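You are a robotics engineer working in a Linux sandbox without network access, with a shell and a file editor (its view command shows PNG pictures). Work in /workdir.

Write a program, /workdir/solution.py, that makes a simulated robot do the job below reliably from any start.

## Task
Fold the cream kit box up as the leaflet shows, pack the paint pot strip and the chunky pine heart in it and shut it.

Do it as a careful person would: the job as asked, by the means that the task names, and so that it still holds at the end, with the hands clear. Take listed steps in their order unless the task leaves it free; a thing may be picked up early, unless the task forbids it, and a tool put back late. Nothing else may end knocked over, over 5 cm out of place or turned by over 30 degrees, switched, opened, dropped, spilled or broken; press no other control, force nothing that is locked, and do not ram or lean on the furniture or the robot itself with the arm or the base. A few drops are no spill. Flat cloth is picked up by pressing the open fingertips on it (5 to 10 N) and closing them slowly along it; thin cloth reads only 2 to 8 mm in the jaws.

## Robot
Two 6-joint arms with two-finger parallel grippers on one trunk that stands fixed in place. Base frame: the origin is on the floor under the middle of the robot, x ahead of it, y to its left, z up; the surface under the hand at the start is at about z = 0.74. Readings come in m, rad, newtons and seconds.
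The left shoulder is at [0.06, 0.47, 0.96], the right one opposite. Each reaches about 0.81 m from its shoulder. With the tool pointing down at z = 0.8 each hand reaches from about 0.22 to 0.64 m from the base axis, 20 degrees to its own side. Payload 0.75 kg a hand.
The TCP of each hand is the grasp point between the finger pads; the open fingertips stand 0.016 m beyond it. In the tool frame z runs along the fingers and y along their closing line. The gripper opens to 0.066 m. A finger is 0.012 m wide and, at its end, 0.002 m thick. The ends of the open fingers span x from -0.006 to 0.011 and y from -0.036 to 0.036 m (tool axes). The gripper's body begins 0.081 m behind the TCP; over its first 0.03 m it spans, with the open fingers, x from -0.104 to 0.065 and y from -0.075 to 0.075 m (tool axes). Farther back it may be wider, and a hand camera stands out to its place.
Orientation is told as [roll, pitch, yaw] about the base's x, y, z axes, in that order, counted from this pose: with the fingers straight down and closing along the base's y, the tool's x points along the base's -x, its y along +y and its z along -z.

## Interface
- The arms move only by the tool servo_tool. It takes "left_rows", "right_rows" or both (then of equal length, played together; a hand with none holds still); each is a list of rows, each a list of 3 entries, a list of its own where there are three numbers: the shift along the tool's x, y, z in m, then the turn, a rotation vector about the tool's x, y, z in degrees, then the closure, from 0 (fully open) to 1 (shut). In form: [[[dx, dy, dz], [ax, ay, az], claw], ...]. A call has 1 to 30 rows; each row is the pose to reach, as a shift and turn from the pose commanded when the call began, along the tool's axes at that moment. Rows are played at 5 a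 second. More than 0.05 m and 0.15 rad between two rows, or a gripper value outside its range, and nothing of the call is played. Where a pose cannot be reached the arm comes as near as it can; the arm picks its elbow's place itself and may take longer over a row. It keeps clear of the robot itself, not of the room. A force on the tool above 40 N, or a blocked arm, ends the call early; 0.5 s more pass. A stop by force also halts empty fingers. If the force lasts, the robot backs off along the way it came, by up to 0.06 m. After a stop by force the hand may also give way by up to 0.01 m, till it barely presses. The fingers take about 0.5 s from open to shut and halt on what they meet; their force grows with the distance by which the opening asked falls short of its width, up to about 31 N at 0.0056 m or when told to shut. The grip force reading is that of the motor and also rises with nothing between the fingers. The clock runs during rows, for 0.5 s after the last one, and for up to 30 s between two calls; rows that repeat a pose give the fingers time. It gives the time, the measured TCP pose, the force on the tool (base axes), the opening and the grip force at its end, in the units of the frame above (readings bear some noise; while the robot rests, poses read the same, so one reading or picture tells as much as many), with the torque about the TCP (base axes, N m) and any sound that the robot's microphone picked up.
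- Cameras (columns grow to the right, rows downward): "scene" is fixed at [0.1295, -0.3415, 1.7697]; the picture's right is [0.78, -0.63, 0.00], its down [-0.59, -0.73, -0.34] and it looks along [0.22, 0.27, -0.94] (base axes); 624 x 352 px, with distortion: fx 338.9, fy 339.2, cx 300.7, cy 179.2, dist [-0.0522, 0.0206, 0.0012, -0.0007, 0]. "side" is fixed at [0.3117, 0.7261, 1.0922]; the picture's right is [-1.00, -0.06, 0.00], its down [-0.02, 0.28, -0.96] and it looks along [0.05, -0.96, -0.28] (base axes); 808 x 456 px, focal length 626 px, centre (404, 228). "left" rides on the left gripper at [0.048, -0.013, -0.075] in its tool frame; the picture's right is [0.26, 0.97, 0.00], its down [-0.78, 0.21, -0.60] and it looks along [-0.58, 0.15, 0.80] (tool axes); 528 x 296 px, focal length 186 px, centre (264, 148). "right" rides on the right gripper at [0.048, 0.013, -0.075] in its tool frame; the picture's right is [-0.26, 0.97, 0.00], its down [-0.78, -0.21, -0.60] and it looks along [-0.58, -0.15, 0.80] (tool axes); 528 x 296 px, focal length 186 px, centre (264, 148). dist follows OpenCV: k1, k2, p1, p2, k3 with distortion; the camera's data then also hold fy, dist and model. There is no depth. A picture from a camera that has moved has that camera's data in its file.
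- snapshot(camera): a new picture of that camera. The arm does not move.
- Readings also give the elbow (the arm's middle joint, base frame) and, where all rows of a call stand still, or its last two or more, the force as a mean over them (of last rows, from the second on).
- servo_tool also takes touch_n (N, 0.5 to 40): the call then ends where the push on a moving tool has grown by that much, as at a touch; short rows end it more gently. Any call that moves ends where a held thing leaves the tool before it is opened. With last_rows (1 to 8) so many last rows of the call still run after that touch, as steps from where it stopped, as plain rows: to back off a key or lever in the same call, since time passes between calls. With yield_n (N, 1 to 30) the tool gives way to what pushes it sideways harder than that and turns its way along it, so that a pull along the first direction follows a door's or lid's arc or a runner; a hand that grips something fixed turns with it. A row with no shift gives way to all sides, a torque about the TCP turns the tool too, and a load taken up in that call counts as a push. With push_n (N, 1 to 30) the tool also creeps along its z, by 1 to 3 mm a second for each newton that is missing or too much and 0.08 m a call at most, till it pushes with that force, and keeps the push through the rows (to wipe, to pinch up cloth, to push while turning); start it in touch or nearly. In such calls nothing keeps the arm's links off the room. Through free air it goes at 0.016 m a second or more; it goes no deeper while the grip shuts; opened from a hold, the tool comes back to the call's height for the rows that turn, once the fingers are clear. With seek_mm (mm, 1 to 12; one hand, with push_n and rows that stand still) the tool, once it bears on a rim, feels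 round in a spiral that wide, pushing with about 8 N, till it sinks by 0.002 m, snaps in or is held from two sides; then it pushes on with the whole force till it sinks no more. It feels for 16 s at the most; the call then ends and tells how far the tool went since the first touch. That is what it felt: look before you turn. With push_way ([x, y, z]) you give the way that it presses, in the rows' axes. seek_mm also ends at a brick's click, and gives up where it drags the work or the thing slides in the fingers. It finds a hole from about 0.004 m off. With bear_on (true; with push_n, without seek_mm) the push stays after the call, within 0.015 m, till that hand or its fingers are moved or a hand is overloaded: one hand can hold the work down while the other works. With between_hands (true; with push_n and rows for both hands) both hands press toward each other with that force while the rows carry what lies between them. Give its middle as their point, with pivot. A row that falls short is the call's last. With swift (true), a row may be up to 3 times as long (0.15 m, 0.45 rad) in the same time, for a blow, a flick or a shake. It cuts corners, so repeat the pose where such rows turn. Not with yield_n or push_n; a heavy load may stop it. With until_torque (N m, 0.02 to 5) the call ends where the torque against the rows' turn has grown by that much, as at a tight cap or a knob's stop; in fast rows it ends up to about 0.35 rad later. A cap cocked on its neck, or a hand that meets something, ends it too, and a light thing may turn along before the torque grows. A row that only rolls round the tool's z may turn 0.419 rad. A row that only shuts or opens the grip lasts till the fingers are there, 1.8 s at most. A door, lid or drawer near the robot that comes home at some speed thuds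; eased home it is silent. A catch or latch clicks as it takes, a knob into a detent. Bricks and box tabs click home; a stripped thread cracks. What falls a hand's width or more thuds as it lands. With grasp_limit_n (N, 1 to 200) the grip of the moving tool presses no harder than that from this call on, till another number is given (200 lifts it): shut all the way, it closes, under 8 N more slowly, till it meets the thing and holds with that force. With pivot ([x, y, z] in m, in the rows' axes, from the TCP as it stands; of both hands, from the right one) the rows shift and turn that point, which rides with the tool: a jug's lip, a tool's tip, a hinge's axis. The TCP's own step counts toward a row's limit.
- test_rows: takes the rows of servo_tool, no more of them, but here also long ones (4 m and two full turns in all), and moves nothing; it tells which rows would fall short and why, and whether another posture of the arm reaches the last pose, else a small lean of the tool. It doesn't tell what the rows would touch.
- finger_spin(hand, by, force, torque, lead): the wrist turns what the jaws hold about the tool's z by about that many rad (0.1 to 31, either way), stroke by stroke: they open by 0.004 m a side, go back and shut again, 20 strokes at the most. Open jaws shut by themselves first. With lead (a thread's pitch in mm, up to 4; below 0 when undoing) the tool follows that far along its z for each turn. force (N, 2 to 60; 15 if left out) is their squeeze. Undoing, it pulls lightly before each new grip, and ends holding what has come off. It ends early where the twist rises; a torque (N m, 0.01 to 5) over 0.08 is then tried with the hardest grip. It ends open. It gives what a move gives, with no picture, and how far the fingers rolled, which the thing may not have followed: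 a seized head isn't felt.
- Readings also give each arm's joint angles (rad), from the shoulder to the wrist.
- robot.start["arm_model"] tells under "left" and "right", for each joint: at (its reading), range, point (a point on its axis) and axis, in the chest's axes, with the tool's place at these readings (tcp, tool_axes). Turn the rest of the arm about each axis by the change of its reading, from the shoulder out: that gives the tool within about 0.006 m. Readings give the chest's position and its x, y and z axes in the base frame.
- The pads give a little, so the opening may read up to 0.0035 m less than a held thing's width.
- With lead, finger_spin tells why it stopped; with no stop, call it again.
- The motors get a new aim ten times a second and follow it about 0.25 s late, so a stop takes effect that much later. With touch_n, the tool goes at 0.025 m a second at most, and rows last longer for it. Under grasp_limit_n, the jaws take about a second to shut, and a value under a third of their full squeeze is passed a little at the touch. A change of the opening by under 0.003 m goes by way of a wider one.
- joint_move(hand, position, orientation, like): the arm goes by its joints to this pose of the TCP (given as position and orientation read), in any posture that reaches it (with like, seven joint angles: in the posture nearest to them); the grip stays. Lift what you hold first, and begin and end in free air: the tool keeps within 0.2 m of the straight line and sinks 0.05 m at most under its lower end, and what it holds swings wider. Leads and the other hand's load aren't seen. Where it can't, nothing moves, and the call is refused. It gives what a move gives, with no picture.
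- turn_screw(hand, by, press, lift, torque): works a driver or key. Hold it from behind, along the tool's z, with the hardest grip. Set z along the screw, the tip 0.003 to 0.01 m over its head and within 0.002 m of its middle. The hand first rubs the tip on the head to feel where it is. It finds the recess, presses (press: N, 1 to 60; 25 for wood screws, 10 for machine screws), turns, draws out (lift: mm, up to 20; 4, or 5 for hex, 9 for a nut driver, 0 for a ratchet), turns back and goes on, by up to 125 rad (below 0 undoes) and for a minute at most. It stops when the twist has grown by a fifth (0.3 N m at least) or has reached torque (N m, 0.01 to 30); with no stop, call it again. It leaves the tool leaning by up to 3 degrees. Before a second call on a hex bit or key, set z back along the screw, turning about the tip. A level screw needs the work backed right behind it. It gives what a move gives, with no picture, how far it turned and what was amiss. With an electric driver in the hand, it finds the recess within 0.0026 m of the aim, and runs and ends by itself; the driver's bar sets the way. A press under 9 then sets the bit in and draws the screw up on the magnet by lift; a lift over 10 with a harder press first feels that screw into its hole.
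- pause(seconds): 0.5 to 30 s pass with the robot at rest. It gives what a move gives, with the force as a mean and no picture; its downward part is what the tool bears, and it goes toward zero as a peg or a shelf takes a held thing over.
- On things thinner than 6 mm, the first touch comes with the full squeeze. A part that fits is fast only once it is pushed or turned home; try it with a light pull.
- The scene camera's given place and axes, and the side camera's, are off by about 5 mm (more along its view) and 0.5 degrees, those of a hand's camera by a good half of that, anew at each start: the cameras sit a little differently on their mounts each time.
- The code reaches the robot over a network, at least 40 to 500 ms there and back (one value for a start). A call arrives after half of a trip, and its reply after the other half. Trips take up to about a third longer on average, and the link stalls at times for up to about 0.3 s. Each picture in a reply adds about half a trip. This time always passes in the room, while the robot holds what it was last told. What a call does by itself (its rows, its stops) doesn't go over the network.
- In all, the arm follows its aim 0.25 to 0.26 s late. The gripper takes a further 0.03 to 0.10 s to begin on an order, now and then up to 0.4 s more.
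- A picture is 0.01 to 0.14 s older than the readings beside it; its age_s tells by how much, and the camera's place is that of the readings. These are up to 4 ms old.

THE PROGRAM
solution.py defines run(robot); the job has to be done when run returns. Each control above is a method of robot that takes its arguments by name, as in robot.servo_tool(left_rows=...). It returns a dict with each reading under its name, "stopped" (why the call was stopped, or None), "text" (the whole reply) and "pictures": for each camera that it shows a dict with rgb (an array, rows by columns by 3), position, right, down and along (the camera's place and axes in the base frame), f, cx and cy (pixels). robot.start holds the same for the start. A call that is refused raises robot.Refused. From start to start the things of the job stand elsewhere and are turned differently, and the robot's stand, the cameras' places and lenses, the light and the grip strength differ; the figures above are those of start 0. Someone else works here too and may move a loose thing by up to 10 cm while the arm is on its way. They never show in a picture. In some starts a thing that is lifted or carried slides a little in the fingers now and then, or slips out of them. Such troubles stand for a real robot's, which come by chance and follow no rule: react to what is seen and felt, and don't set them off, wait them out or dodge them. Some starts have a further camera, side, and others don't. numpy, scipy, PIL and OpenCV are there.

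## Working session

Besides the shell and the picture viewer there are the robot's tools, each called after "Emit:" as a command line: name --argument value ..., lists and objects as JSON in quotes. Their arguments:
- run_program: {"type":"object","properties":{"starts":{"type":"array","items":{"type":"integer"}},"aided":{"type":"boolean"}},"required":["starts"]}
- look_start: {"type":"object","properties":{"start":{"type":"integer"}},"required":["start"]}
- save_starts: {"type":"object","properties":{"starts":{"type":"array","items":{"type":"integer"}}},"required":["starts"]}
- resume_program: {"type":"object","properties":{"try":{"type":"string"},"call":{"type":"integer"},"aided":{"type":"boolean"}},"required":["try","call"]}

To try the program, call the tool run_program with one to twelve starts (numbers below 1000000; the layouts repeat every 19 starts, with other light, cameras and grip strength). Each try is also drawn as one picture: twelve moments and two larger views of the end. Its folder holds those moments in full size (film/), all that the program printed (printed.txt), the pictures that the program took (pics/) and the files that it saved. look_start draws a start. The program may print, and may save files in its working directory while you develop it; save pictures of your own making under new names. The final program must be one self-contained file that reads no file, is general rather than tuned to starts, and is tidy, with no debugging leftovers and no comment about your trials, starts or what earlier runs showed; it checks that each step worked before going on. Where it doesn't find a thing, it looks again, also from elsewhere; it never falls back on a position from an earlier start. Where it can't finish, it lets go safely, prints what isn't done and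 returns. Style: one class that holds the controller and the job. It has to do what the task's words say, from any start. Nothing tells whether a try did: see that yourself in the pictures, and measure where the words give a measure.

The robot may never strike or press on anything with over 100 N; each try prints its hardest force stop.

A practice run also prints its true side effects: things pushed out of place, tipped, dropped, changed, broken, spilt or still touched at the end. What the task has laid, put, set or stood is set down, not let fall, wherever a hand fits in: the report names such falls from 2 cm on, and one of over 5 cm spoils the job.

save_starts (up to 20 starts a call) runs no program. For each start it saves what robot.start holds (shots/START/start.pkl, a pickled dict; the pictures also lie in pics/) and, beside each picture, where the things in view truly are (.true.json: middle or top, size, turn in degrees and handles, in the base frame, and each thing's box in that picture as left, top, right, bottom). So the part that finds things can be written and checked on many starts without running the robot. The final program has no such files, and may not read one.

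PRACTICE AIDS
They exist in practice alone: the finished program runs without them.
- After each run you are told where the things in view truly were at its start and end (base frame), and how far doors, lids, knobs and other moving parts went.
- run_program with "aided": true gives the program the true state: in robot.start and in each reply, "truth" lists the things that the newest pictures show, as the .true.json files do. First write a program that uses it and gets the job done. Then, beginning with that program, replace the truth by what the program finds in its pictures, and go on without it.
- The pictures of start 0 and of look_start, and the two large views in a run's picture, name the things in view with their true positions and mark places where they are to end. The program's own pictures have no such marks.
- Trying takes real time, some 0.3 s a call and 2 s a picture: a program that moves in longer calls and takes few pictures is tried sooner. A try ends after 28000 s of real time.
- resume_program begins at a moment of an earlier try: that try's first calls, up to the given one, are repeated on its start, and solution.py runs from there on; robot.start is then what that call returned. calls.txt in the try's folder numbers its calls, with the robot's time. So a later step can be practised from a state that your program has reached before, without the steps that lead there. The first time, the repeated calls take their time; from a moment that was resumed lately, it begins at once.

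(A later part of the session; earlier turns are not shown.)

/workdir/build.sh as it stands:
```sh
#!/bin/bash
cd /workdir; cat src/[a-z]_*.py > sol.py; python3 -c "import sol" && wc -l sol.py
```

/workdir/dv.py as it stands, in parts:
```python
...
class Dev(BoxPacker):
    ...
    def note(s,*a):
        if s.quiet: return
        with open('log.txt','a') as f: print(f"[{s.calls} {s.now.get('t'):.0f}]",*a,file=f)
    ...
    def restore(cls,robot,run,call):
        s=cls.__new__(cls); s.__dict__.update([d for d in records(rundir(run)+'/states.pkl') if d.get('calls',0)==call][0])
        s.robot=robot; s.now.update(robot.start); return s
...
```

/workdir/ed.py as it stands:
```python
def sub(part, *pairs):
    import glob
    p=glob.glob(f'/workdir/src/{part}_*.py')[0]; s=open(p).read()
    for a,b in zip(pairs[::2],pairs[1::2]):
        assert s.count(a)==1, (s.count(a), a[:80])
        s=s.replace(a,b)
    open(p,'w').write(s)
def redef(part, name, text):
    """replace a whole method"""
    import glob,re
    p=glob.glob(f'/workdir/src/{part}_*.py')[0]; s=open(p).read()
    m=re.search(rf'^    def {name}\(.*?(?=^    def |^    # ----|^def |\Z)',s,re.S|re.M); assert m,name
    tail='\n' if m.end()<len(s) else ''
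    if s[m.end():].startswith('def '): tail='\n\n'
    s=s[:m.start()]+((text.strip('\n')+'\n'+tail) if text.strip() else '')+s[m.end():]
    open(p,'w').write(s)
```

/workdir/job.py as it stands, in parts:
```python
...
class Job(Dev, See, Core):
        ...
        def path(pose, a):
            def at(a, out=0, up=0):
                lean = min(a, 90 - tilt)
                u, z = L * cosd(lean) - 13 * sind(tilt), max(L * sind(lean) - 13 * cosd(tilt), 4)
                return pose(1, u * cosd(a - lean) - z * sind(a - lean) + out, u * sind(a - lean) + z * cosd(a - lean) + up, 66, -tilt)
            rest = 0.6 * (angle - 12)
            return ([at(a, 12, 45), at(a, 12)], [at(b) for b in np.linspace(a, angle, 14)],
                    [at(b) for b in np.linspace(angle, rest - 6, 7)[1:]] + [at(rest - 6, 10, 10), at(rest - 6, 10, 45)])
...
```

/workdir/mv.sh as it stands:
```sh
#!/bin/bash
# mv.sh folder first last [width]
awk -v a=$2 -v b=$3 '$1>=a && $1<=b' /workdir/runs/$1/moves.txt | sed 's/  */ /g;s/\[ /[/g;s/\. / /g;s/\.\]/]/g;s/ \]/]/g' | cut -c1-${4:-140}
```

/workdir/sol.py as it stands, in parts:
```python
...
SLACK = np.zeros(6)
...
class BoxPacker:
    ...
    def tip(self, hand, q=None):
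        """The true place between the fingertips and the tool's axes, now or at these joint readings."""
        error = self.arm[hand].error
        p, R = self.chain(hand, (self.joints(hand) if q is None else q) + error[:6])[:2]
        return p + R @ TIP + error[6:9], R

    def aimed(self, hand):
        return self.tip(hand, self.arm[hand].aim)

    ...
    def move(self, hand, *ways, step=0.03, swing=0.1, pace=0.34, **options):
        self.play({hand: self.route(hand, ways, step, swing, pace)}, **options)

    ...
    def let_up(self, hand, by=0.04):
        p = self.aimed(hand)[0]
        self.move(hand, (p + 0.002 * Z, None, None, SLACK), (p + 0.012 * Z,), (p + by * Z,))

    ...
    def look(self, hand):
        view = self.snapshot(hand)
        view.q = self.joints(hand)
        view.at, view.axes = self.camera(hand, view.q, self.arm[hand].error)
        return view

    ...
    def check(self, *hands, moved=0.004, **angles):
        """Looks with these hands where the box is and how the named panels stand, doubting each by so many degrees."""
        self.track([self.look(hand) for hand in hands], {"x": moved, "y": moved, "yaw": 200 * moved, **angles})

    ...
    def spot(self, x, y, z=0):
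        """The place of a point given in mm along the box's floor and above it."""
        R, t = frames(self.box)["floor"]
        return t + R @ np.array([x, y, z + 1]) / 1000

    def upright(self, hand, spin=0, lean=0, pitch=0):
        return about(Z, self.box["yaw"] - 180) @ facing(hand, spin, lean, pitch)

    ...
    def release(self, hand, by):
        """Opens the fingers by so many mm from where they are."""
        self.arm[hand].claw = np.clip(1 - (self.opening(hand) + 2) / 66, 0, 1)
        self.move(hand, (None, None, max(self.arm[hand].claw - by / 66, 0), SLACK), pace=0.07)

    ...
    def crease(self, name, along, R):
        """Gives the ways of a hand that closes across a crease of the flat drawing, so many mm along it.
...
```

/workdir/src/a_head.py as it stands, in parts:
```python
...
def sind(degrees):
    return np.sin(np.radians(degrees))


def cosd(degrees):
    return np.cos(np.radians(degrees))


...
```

```bash
cd /workdir && sed -n '1230,1262p' sol.py | cut -c1-60 | cat -n | sed -n '1,32p' | grep -E "move|let_up" | awk '{print $1+1229, $2,$3,$4}' | tr '\n' ';'; echo; F='s/Rs=[0-9]* //;s/Ls=[0-9]* //;s/Lb=[0-9]* //;s/ Rw=1//;s/_front//'; ./mv.sh 083_start10 400 433 190 | sed "$F"; echo; ./mv.sh 083_start3 486 492 190 | sed "$F"; echo;  ./mv.sh 083_start3 513 533 190 | sed "$F"
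```

```text
1230 self.move("left", way(-1, 50,;1231 self.move("left", *[way(1, 48;1233 self.move("left", way(1, 1,;1234 self.move("left", way(1, 1,;1240 self.move("left", self.crease("front", 0,;1241 self.move("left", way(1, 1,;1242 self.let_up("right", 0.07) ;1243 self.move("right", (self.spot(52, -30,;1244 self.move("right", (self.spot(52, -77,;1246 self.move("left", way(1, 1,;1247 self.move("left", way(1, 1,;1249 self.move("right", (self.spot(52, -77,;1252 self.move("right", (self.spot(52, -77,;1255 self.move("right", (self.spot(60, -30,;1256 self.move("left", way(1, 6,;1257 self.move("left", way(1, 12,;
400 roll:1230 l [-0.3 -105.4 32.6] lag [-0.3 -2.2 -2.5] F [1 -2 2] op 65.9 0.0 | Rf=82 Lf=83 Rb=86 front=28 ridge=3 inner=72 box=345,-11,179
401 roll:1231 l [-3.1 -61.9 69.1] lag [-3.1 -4.6 -4.2] F [3 -5 2] op 66.0 0.1 | Rf=88 Lf=88 Rb=86 front=84 ridge=3 inner=72 box=345,-11,179
402 roll:1233 l [-2.8 -68.1 58.2] lag [-2.8 -2.5 -3.8] F [4 -5 2] op 43.0 0.7 | Rf=88 Lf=89 Rb=86 front=85 ridge=3 inner=74 box=345,-11,179
403 roll:1233 l [-3.6 -61.9 53.3] lag [-3.6 2.2 3.7] F [3 -4 7] op 43.2 3.1 | Rf=98 Lf=94 Rb=86 front=91 ridge=3 inner=78 box=345,-11,179
404 roll:1233 l [-4.1 -60 50.5] lag [-4.1 3.1 11] F [5 -9 16] op 42.5 1.5 | Rf=101 Lf=105 Rb=86 front=92 ridge=8 inner=78 box=345,-12,179
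405 roll:1233 l [-5.4 -59.1 51.7] lag [-5.4 4 22.2] F [13 -20 29] op 39.2 1.2 | Rf=102 Lf=104 Rb=86 front=92 ridge=11 inner=80 box=346,-12,179
406 roll:1233 l [-7.3 -58.4 52.3] lag [-7.3 5.7 28.3] F [11 -16 32] op 38.9 13.1 | Rf=101 Lf=102 Rb=86 front=92 ridge=5 inner=90 box=346,-13,178
407 roll:1234 l [-8.5 -73 44] lag [-8.5 6.1 18] F [1 -3 20] op 11.6 20.3 | Rf=90 Lf=90 Rb=86 front=90 ridge=19 inner=132 box=347,-13,178
408 lock:1240 l [-39.6 -63.4 24.7] lag [10.4 6.2 -1.3] F [8 -5 3] op 24.4 2.9 | Rf=90 Lf=90 Rb=86 front=90 ridge=18 inner=131 box=351,-15,176
409 lock:1241 l [-40.8 -71 24.3] lag [9.2 8.1 -1.7] F [-4 8 -2] op 8.7 15.9 | Rf=90 Lf=90 Rb=86 front=91 ridge=49 inner=126 box=351,-15,176
410 let_up:459 r [2.7 51.8 75.4] lag [1.5 -0.5 0.3] F [-0 0 -3] op 26.7 0.0 | Rf=90 Lf=90 Rb=82 front=90 ridge=57 inner=123 box=361,-8,177
411 lock:1243 r [53.9 -76.4 72.3] lag [1.9 0.6 0.3] F [2 5 1] op 0.0 26.0 | Rf=90 Lf=90 Rb=82 front=90 ridge=57 inner=122 box=361,-8,178
412 lock:1244 r [54.4 -76.8 61.7] lag [2.4 0.2 -0.3] F [0 -1 2] op 0.0 25.4 | Rf=90 Lf=90 Rb=82 front=90 ridge=57 inner=122 box=361,-8,178
413 lock:1246 l [-51.7 -76.4 25.1] lag [-1.7 -1.8 -0.9] F [2 -3 2] op 14.5 1.5 | Rf=90 Lf=90 Rb=82 front=90 ridge=47 inner=120 box=364,-10,178
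414 lock:1247 l [-49.3 -79.3 23.2] lag [0.7 -1.7 -2.8] F [-5 6 -3] op 6.6 24.6 | Rf=90 Lf=90 Rb=82 front=91 ridge=54 inner=125 back=-1 box=362,-10,178
416 lock:1249 r [54.6 -75.4 56.8] lag [2.6 1.6 1.8] F [1 2 6] op 0.0 24.9 | Rf=90 Lf=90 Rb=82 front=90 ridge=56 inner=123 box=363,-8,178
417 lock:1249 r [54.9 -72.7 51.2] lag [2.9 4.3 -3.8] F [-2 -4 17] op 0.0 25.2 | Rf=90 Lf=90 Rb=82 front=90 ridge=57 inner=121 box=361,-8,178
419 lock:1252 r [50.9 -81.4 78.9] lag [-1.1 -4.4 16.9] F [-1 -4 -2] op 0.0 25.9 | Rf=90 Lf=90 Rb=82 front=90 ridge=57 inner=121 box=361,-9,178
420 lock:1246 l [-49.3 -77.1 17] lag [0.7 -2.5 -9] F [2 -3 0] op 13.7 2.4 | Rf=90 Lf=90 Rb=82 front=90 ridge=47 inner=124 box=361,-9,178
421 lock:1247 l [-47.4 -81.3 14.7] lag [2.6 -2.1 -11.3] F [-6 5 0] op 7.3 15.7 | Rf=90 Lf=90 Rb=82 front=90 ridge=56 inner=123 box=359,-7,178
422 lock:1249 r [55.8 -71.3 53.5] lag [3.8 5.7 -1.5] F [-0 -2 2] op 0.0 25.8 | Rf=90 Lf=90 Rb=82 front=90 ridge=57 inner=123 box=359,-7,178
423 lock:1249 r [56.1 -70.5 49.7] lag [4.1 6.5 -5.3] F [-1 -2 18] op 0.0 25.9 | Rf=90 Lf=90 Rb=82 front=90 ridge=57 inner=122 box=359,-7,178
425 lock:1252 r [51.7 -80.9 75.6] lag [-0.3 -3.9 13.6] F [-0 -1 -3] op 0.0 25.6 | Rf=90 Lf=90 Rb=82 front=90 ridge=57 inner=122 box=359,-7,178
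426 lock:1246 l [-48.2 -76.7 16.5] lag [1.8 -2.1 -9.5] F [3 -4 2] op 12.3 1.6 | Rf=90 Lf=90 Rb=82 front=90 ridge=49 inner=123 box=360,-10,178
428 lock:1247 l [-52.1 -75 29.3] lag [-2.1 1.6 3.3] F [-6 6 -2] op 9.7 2.7 | Rf=90 Lf=90 Rb=82 front=90 ridge=54 inner=122 box=363,-12,178 tilt=3
429 lock:1249 r [54.5 -77.2 59.1] lag [2.5 -0.2 4.1] F [2 2 17] op 0.0 25.6 | Rf=90 Lf=90 Rb=82 front=90 ridge=56 inner=121 box=368,-13,179 tilt=8
430 lock:1249 r [54 -76.6 57.8] lag [2 0.4 2.8] F [-1 -3 31] op 0.0 25.7 | Rf=90 Lf=90 Rb=82 front=90 ridge=72 inner=106 back=1 box=368,-13,179 tilt=7
432 lock:1252 r [53 -76.2 64.9] lag [1 0.8 2.9] F [-1 -1 -3] op 0.0 26.0 | Rf=90 Lf=90 Rb=82 front=90 ridge=63 inner=114 back=2 box=366,-12,179 tilt=2
433 lock:1255 r [59.6 -28.6 94.4] lag [-0.4 1.4 2.4] F [-1 -5 -1] op 0.0 26.1 | Rf=90 Lf=90 Rb=82 front=90 ridge=63 inner=114 back=2 lid=1 box=366,-12,179 tilt=3

486 roll:1230 l [1.1 -103.2 36.7] lag [1.1 -0.9 -2.2] F [1 -2 2] op 66.0 0.1 | Rf=81 Lf=84 Rb=87 front=28 ridge=1 inner=71 box=348,-19,178
487 roll:1231 l [-2.9 -61.5 70] lag [-2.9 -4.3 -3.4] F [3 -5 1] op 66.0 0.0 | Rf=89 Lf=88 Rb=87 front=85 ridge=1 inner=71 box=348,-19,178
488 roll:1233 l [-2.4 -68.2 59.7] lag [-2.4 -2.6 -2.3] F [2 -3 1] op 42.9 0.4 | Rf=90 Lf=88 Rb=87 front=85 inner=74 box=348,-19,178
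489 roll:1233 l [-3.1 -61.8 54.4] lag [-3.1 2.3 4.9] F [1 -2 7] op 43.4 2.2 | Rf=100 Lf=98 Rb=87 front=92 ridge=1 inner=77 box=348,-19,178
490 roll:1233 l [-3.6 -59.4 51.3] lag [-3.6 3.7 11.7] F [6 -8 17] op 43.0 2.8 | Rf=105 Lf=107 Rb=87 front=93 ridge=7 inner=77 box=348,-19,178
491 roll:1233 l [-4.9 -58.4 52.8] lag [-4.9 4.7 23.3] F [14 -19 28] op 39.4 2.3 | Rf=106 Lf=107 Rb=87 front=93 ridge=10 inner=78 box=349,-20,178
492 roll:1233 l [-7.4 -57.5 53.4] lag [0 0 0] F [-2 3 4] op 40.8 4.6 | Rf=105 Lf=106 Rb=87 front=93 ridge=3 inner=89 box=349,-20,178

513 roll:1230 l [0.6 -96.2 50.7] lag [0.6 -0.7 -1.9] F [3 -2 2] op 65.9 0.1 | Rf=85 Lf=84 Rb=87 front=53 ridge=2 inner=94 box=350,-21,178
514 roll:1231 l [-1.6 -60.6 71.1] lag [-1.6 -3.4 -2.3] F [3 -4 2] op 65.7 0.4 | Rf=89 Lf=89 Rb=87 front=86 ridge=2 inner=77 box=350,-21,178
515 roll:1233 l [-2.3 -67.1 59.4] lag [-2.3 -1.5 -2.6] F [2 -3 1] op 42.5 0.7 | Rf=89 Lf=89 Rb=87 front=86 ridge=1 inner=77 box=350,-21,178
516 roll:1233 l [-1.8 -64.9 48.9] lag [-1.8 -0.8 -0.6] F [2 -3 4] op 42.4 0.2 | Rf=89 Lf=89 Rb=87 front=87 ridge=3 inner=90 box=350,-21,178
517 roll:1233 l [-2.6 -60.9 45.5] lag [-2.6 2.2 6] F [4 -6 9] op 42.6 1.3 | Rf=95 Lf=96 Rb=87 front=91 ridge=5 inner=91 box=350,-21,178
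518 roll:1233 l [-4.6 -60.1 44.7] lag [-4.6 3 15.2] F [8 -12 20] op 41.1 3.4 | Rf=94 Lf=95 Rb=87 front=91 ridge=7 inner=96 box=350,-21,177
519 roll:1233 l [-4.4 -62.4 30.6] lag [-4.4 1.7 6.5] F [3 -6 9] op 35.9 5.0 | Rf=90 Lf=90 Rb=87 front=90 ridge=15 inner=115 box=350,-21,177
520 roll:1234 l [-0.1 -74 28.3] lag [-0.1 5.1 2.3] F [2 -3 3] op 16.3 27.4 | Rf=90 Lf=90 Rb=87 front=90 ridge=40 inner=120 box=348,-20,179
521 lock:1240 l [-44.4 -68.5 24.4] lag [5.6 1.1 -1.6] F [7 -6 1] op 24.8 2.6 | Rf=90 Lf=90 Rb=87 front=90 ridge=32 inner=119 box=351,-21,177
522 lock:1241 l [-45.6 -76.3 23.6] lag [4.4 2.8 -2.4] F [-5 7 -4] op 6.8 15.1 | Rf=90 Lf=90 Rb=87 front=90 ridge=55 inner=124 box=351,-22,177
523 let_up:459 r [0.4 51.3 75.2] lag [-0.1 0 0.6] F [0 0 -2] op 26.7 0.1 | Rf=90 Lf=90 Rb=87 front=90 ridge=57 inner=122 box=356,-18,177
524 lock:1243 r [52.8 -76 72.4] lag [0.8 1 0.4] F [2 5 1] op 0.3 22.8 | Rf=90 Lf=90 Rb=86 front=90 ridge=57 inner=122 box=356,-18,177
525 lock:1244 r [53.4 -76 61.8] lag [1.4 1 -0.2] F [-0 -2 1] op 0.3 22.7 | Rf=90 Lf=90 Rb=86 front=90 ridge=57 inner=122 box=356,-18,177
526 lock:1246 l [-49.4 -74.7 25.2] lag [0.6 -0.1 -0.8] F [5 -5 1] op 14.3 1.2 | Rf=90 Lf=90 Rb=86 front=90 ridge=47 inner=120 box=356,-21,177
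528 lock:1247 l [-51.8 -76.6 31.6] lag [-1.8 1 5.6] F [-5 5 -2] op 7.8 8.4 | Rf=90 Lf=90 Rb=86 front=90 ridge=54 inner=124 box=358,-21,177 tilt=2
529 lock:1249 r [51.3 -76 57.5] lag [-0.7 1 2.5] F [-1 0 14] op 0.3 22.3 | Rf=90 Lf=90 Rb=86 front=90 ridge=57 inner=119 back=-1 box=359,-22,177 tilt=1
530 lock:1249 r [50.9 -74.3 55] lag [-1.1 2.7 -0] F [-1 -0 25] op 0.3 22.7 | Rf=90 Lf=90 Rb=86 front=90 ridge=85 inner=95 box=359,-22,177
531 lock:1252 r [51 -79.4 67.7] lag [-1 -2.4 5.7] F [0 -1 -3] op 0.3 23.2 | Rf=90 Lf=90 Rb=86 front=90 ridge=85 inner=95 box=359,-22,177
532 lock:1255 r [59.7 -31.5 97] lag [-0.3 -1.5 5] F [-2 -5 -1] op 0.3 22.9 | Rf=90 Lf=90 Rb=86 front=90 ridge=85 inner=95 box=359,-22,177
533 lock:1256 l [-53.4 -65.9 36.4] lag [-3.4 3.7 10.4] F [5 -5 0] op 33.9 0.0 | Rf=90 Lf=90 Rb=86 front=90 ridge=84 inner=95 box=360,-23,177
```

```bash
cd /workdir
python3 - <<'E'
from ed import *
redef('e','roll_front','''
    def roll_front(self):
        """One pad scoops the front wall upright; then the other finger rolls the inner wall over and down against it."""
        way = self.crease("front", -40, self.upright("left", 0, 0, -15))
        first = max(self.box["front"] - 15, 12)
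        u, z = 47 * cosd(first), 47 * sind(first)
        self.move("left", way(-1, 50, 110, 66, -45), way(1, u + 45, z + 45, 66, -45), way(1, u, z, 66, -45), step=0.02)
        self.move("left", *[way(1, 48 * cosd(a), 48 * sind(a), 66, -45) for a in np.linspace(first + 8, 88, 8)])
        for off, low, u, z in ((3, 46, 29, 74), (5, 36, 32, 59), (5, 28, 34, 47), (5, 22, 34, 33), (4, 20, 32, 23)):
            way_down = way(1, off, low, np.hypot(u + off, z - low), -np.degrees(np.arctan2(z - low, u + off)))
            self.move("left", way_down, pace=0.1, step=0.008)
        self.move("left", way(1, 1, 22, 0), pace=0.1, step=0.008)
        self.move("left", self.tip("left"))
        self.box.update(front=90, ridge=55, inner=123)
''')
redef('e','lock_front','''
    def lock_front(self):
        """The left fingers keep the double wall together while the right ones press its top, till the tabs click home."""
        R = self.upright("right", 55, 20, 15)
        self.let_up("right", 0.07)
        self.move("right", (self.spot(62, -35, 95), R, 0.3))
        self.check("right", moved=0.004, ridge=10, inner=10)
        for squeeze, y in ((5, -77.5), (3, -79.5), (9, -76)):
            self.move("left", (None, None, 1, np.r_[-9 * Z, 0, 0, 0]), grasp_limit_n=squeeze)
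            self.move("right", (self.spot(62, y, 72), R, 1))
            self.move("right", (self.spot(62, y, 60),), step=0.005)
            for force in (10, 22):
                self.move("right", (self.spot(62, y, 53), R, 1, np.r_[-force * Z, 0, 0, 0]))
            if not self.clicked:
                self.call("pause", seconds=2)
            self.move("right", (self.spot(62, y, 62), R, 1, SLACK))
            if self.clicked:
                break
        self.move("right", (self.spot(62, -30, 95),))
        self.release("left", 24)
        self.move("left", (self.aimed("left")[0] + 0.07 * Z,), grasp_limit_n=200)
''')
E
./build.sh; cat > solution.py <<'E'
import sys; sys.path.insert(0,'/workdir')
from dv import *
def run(robot):
    run,call=open('/workdir/resume.txt').read().split()
    s=Dev.restore(robot,run,int(call))
    try: s.roll_front(); s.lock_front()
    except RuntimeError as e: s.note('FAILED',str(e)[:80])
    s.note('clicked',s.clicked)
E
echo "083_start10 399" > resume.txt; cat > rm.sh <<'E'
#!/bin/bash
# moves of the newest run, compact: rm.sh [sed filter] [first] [last]
d=$(ls /workdir/runs | tail -1); /workdir/mv.sh $d ${2:-0} ${3:-9999} 220 | sed -E "s/ (${1:-zz})=-?[0-9]+//g; s/_front//; s/\.[0-9]( |\])/\1/g" ; grep -vE " see | spy " /workdir/runs/$d/log.txt | cut -c1-150 | tail -6;  grep -E " see " /workdir/runs/$d/log.txt | sed 's/  */ /g' | cut -c1-130 | tail -4
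E
chmod +x rm.sh
```

```text
1472 sol.py
```

Emit:
resume_program --try "083_start10" --call 399 --aided true

```text
start 10: the program ran to its end; ended at 822 s after 8 calls; force stops 1, the hardest at 40 N; side effects: kit box is still touched; kit box front is still touched; kit box inner is still touched; picture: runs/084_start10/film.png
truly, at the start (base frame, m): cream kit box middle [0.382, -0.011, 0.741], turned -172.0 degrees; paint pot strip middle [0.355, 0.302, 0.752], turned -99.0 degrees; cream kit box inside top [0.382, -0.012, 0.742], turned -172.0 degrees; chunky pine heart middle [0.459, 0.251, 0.75], turned 147.0 degrees; cream kit box right side middle [0.28, -0.025, 0.741], turned to -0.0 degrees (shut 90.0, open 0.0); cream kit box back wall middle [0.396, -0.117, 0.741], turned to -0.0 degrees (shut 90.0, open 0.0); cream kit box right back ear middle [0.295, -0.13, 0.741], turned to 0.0 degrees (shut 90.0, open 0.0); cream kit box front wall middle [0.367, 0.095, 0.741], turned to -0.0 degrees (shut 90.0, open 0.0); cream kit box inner wall middle [0.359, 0.152, 0.741], turned to -0.0 degrees (shut 90.0, open 0.0); cream kit box right front ear middle [0.266, 0.081, 0.741], turned to -0.0 degrees (shut 90.0, open 0.0); cream kit box left side middle [0.484, 0.003, 0.741], turned to -0.0 degrees (shut 90.0, open 0.0); cream kit box wall top middle [0.363, 0.124, 0.741], turned to -0.0 degrees (shut 90.0, open 0.0); cream kit box left back ear middle [0.498, -0.102, 0.741], turned to 0.0 degrees (shut 90.0, open 0.0); cream kit box left front ear middle [0.469, 0.109, 0.741], turned to -0.0 degrees (shut 90.0, open 0.0); cream kit box lid middle [0.41, -0.218, 0.741], turned to 0.0 degrees (shut 90.0, open 0.0); blue sock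 middle [0.549, 0.345, 0.744], its own corners (two of the hem, then the upper outer ends) [[0.408, 0.382, 0.745], [0.541, 0.279, 0.745], [0.701, 0.352, 0.746], [0.674, 0.402, 0.747]], the middle of its top edge [0.521, 0.35, 0.741], 100% lying open
truly, at the end (base frame, m): cream kit box middle [0.346, -0.012, 0.741], turned 179.0 degrees; paint pot strip middle [0.355, 0.302, 0.752], turned -99.0 degrees; cream kit box inside top [0.346, -0.013, 0.742], turned 179.0 degrees; chunky pine heart middle [0.273, 0.331, 0.75], turned -91.0 degrees; cream kit box left front ear middle [0.396, 0.065, 0.769], turned to 89.3 degrees (shut 90.0, open 0.0); cream kit box back wall middle [0.343, -0.119, 0.741], turned to 0.3 degrees (shut 90.0, open 0.0); cream kit box left back ear middle [0.393, -0.093, 0.769], turned to 86.4 degrees (shut 90.0, open 0.0); cream kit box wall top middle [0.348, 0.071, 0.797], turned to 6.2 degrees (shut 90.0, open 0.0); cream kit box right back ear middle [0.295, -0.09, 0.769], turned to 85.9 degrees (shut 90.0, open 0.0); cream kit box inner wall middle [0.347, 0.049, 0.785], turned to 120.8 degrees (shut 90.0, open 0.0); cream kit box front wall middle [0.348, 0.07, 0.768], turned to 87.2 degrees (shut 90.0, open 0.0); cream kit box left side middle [0.423, -0.014, 0.768], turned to 87.1 degrees (shut 90.0, open 0.0); cream kit box right side middle [0.268, -0.01, 0.768], turned to 87.0 degrees (shut 90.0, open 0.0); cream kit box right front ear middle [0.3, 0.067, 0.769], turned to 89.3 degrees (shut 90.0, open 0.0); cream kit box lid middle [0.34, -0.221, 0.741], turned to -0.3 degrees (shut 90.0, open 0.0); cream kit box left lid wing middle [0.433, -0.227, 0.741], turned to 0.2 degrees (shut 90.0, open 0.0)
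truly, parts that move: cream kit box right side turns from 90 (shut) to 0 (open) degrees: -0 at the start, -0 to 146.7 on the way, 87 at the end; cream kit box back wall turns from 90 (shut) to 0 (open) degrees: -0 at the start, -4 to 1 on the way, 0.3 at the end; cream kit box right back ear turns from 90 (shut) to 0 (open) degrees: 0 at the start, -15 to 160 on the way, 85.9 at the end; cream kit box front wall turns from 90 (shut) to 0 (open) degrees: -0 at the start, -0.2 to 92.6 on the way, 87.2 at the end; cream kit box inner wall turns from 90 (shut) to 0 (open) degrees: -0 at the start, -0.2 to 145.1 on the way, 120.8 at the end; cream kit box right front ear turns from 90 (shut) to 0 (open) degrees: -0 at the start, -14.9 to 164 on the way, 89.3 at the end; cream kit box left side turns from 90 (shut) to 0 (open) degrees: -0 at the start, -0 to 145.6 on the way, 87.1 at the end; cream kit box wall top turns from 90 (shut) to 0 (open) degrees: -0 at the start, -0 to 17.2 on the way, 6.2 at the end
```

```bash
cd /workdir && ./rm.sh 'Lb|Rw|Rb|Ls|Lf'
```

```text
400 roll:1230 l [-39 -104 34] lag [0 -1 -2] F [4 -1 2] op 65 0 | Rs=76 Rf=82 front=28 ridge=3 inner=72 box=345,-11,179
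401 roll:1231 l [-42 -63 70] lag [-2 -4 -4] F [4 -5 2] op 65 0 | Rs=76 Rf=88 front=83 ridge=3 inner=72 box=345,-11,179
402 roll:1234 l [-44 -70 60] lag [-4 -3 -3] F [4 -3 1] op 42 1 | Rs=77 Rf=88 front=83 ridge=3 inner=75 box=345,-11,179
403 roll:1234 l [-44 -66 55] lag [-4 0 4] F [1 -3 5] op 43 0 | Rs=77 Rf=93 front=85 ridge=4 inner=82 box=345,-11,179
404 roll:1234 l [-44 -60 51] lag [-4 5 10] F [2 -1 9] op 44 3 | Rs=79 Rf=103 front=92 ridge=4 inner=85 box=345,-11,179
405 roll:1234 l [-45 -58 51] lag [-5 7 20] F [7 -8 20] op 41 4 | Rs=81 Rf=105 front=93 ridge=8 inner=84 box=345,-12,179
406 roll:1234 l [-45 -58 53] lag [-5 7 29] F [10 -12 27] op 39 9 | Rs=82 Rf=105 front=92 ridge=7 inner=87 box=346,-12,179
407 roll:1235 l [-46 -74 48] lag [0 0 0] F [1 -3 -1] op 9 33 | Rs=87 Rf=90 front=90 ridge=17 inner=133 box=346,-12,179
[407 822] REPLY stopped in row 7 (left hand) the force on the tool passed its limit at 40 N (the readings are from  roll_front:1235
[407 822] TROUBLE the arm was stopped: stopped in row 7 (left hand): the force on the tool passed its limit  roll_front:1235
[407 822] FAILED the arm was stopped: stopped in row 7 (left hand): the force on the tool passed 
[407 822] clicked False
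```

```bash
cd /workdir; ls; cat solution.py; wc -l sol.py src/*
```

```text
__pycache__
br.py
build.sh
core.py
dev.py
dv.py
ed.py
job.py
last.sh
lg.sh
mont.py
mv.sh
old
pics
resume.txt
rm.sh
runs
see.py
shots
show.sh
sol.py
solution.py
src
start0
t1.py
t2.py
t3.py
t4.py
t5.py
t6.py
t7.py
th.py
tk.py
trk.py
v
import sys; sys.path.insert(0,'/workdir')
from dv import *
def run(robot):
    run,call=open('/workdir/resume.txt').read().split()
    s=Dev.restore(robot,run,int(call))
    try: s.roll_front(); s.lock_front()
    except RuntimeError as e: s.note('FAILED',str(e)[:80])
    s.note('clicked',s.clicked)
  1472 sol.py
   205 src/a_head.py
   255 src/b_motion.py
   246 src/c_see.py
   254 src/d_things.py
   512 src/e_fold.py
  2944 total
```

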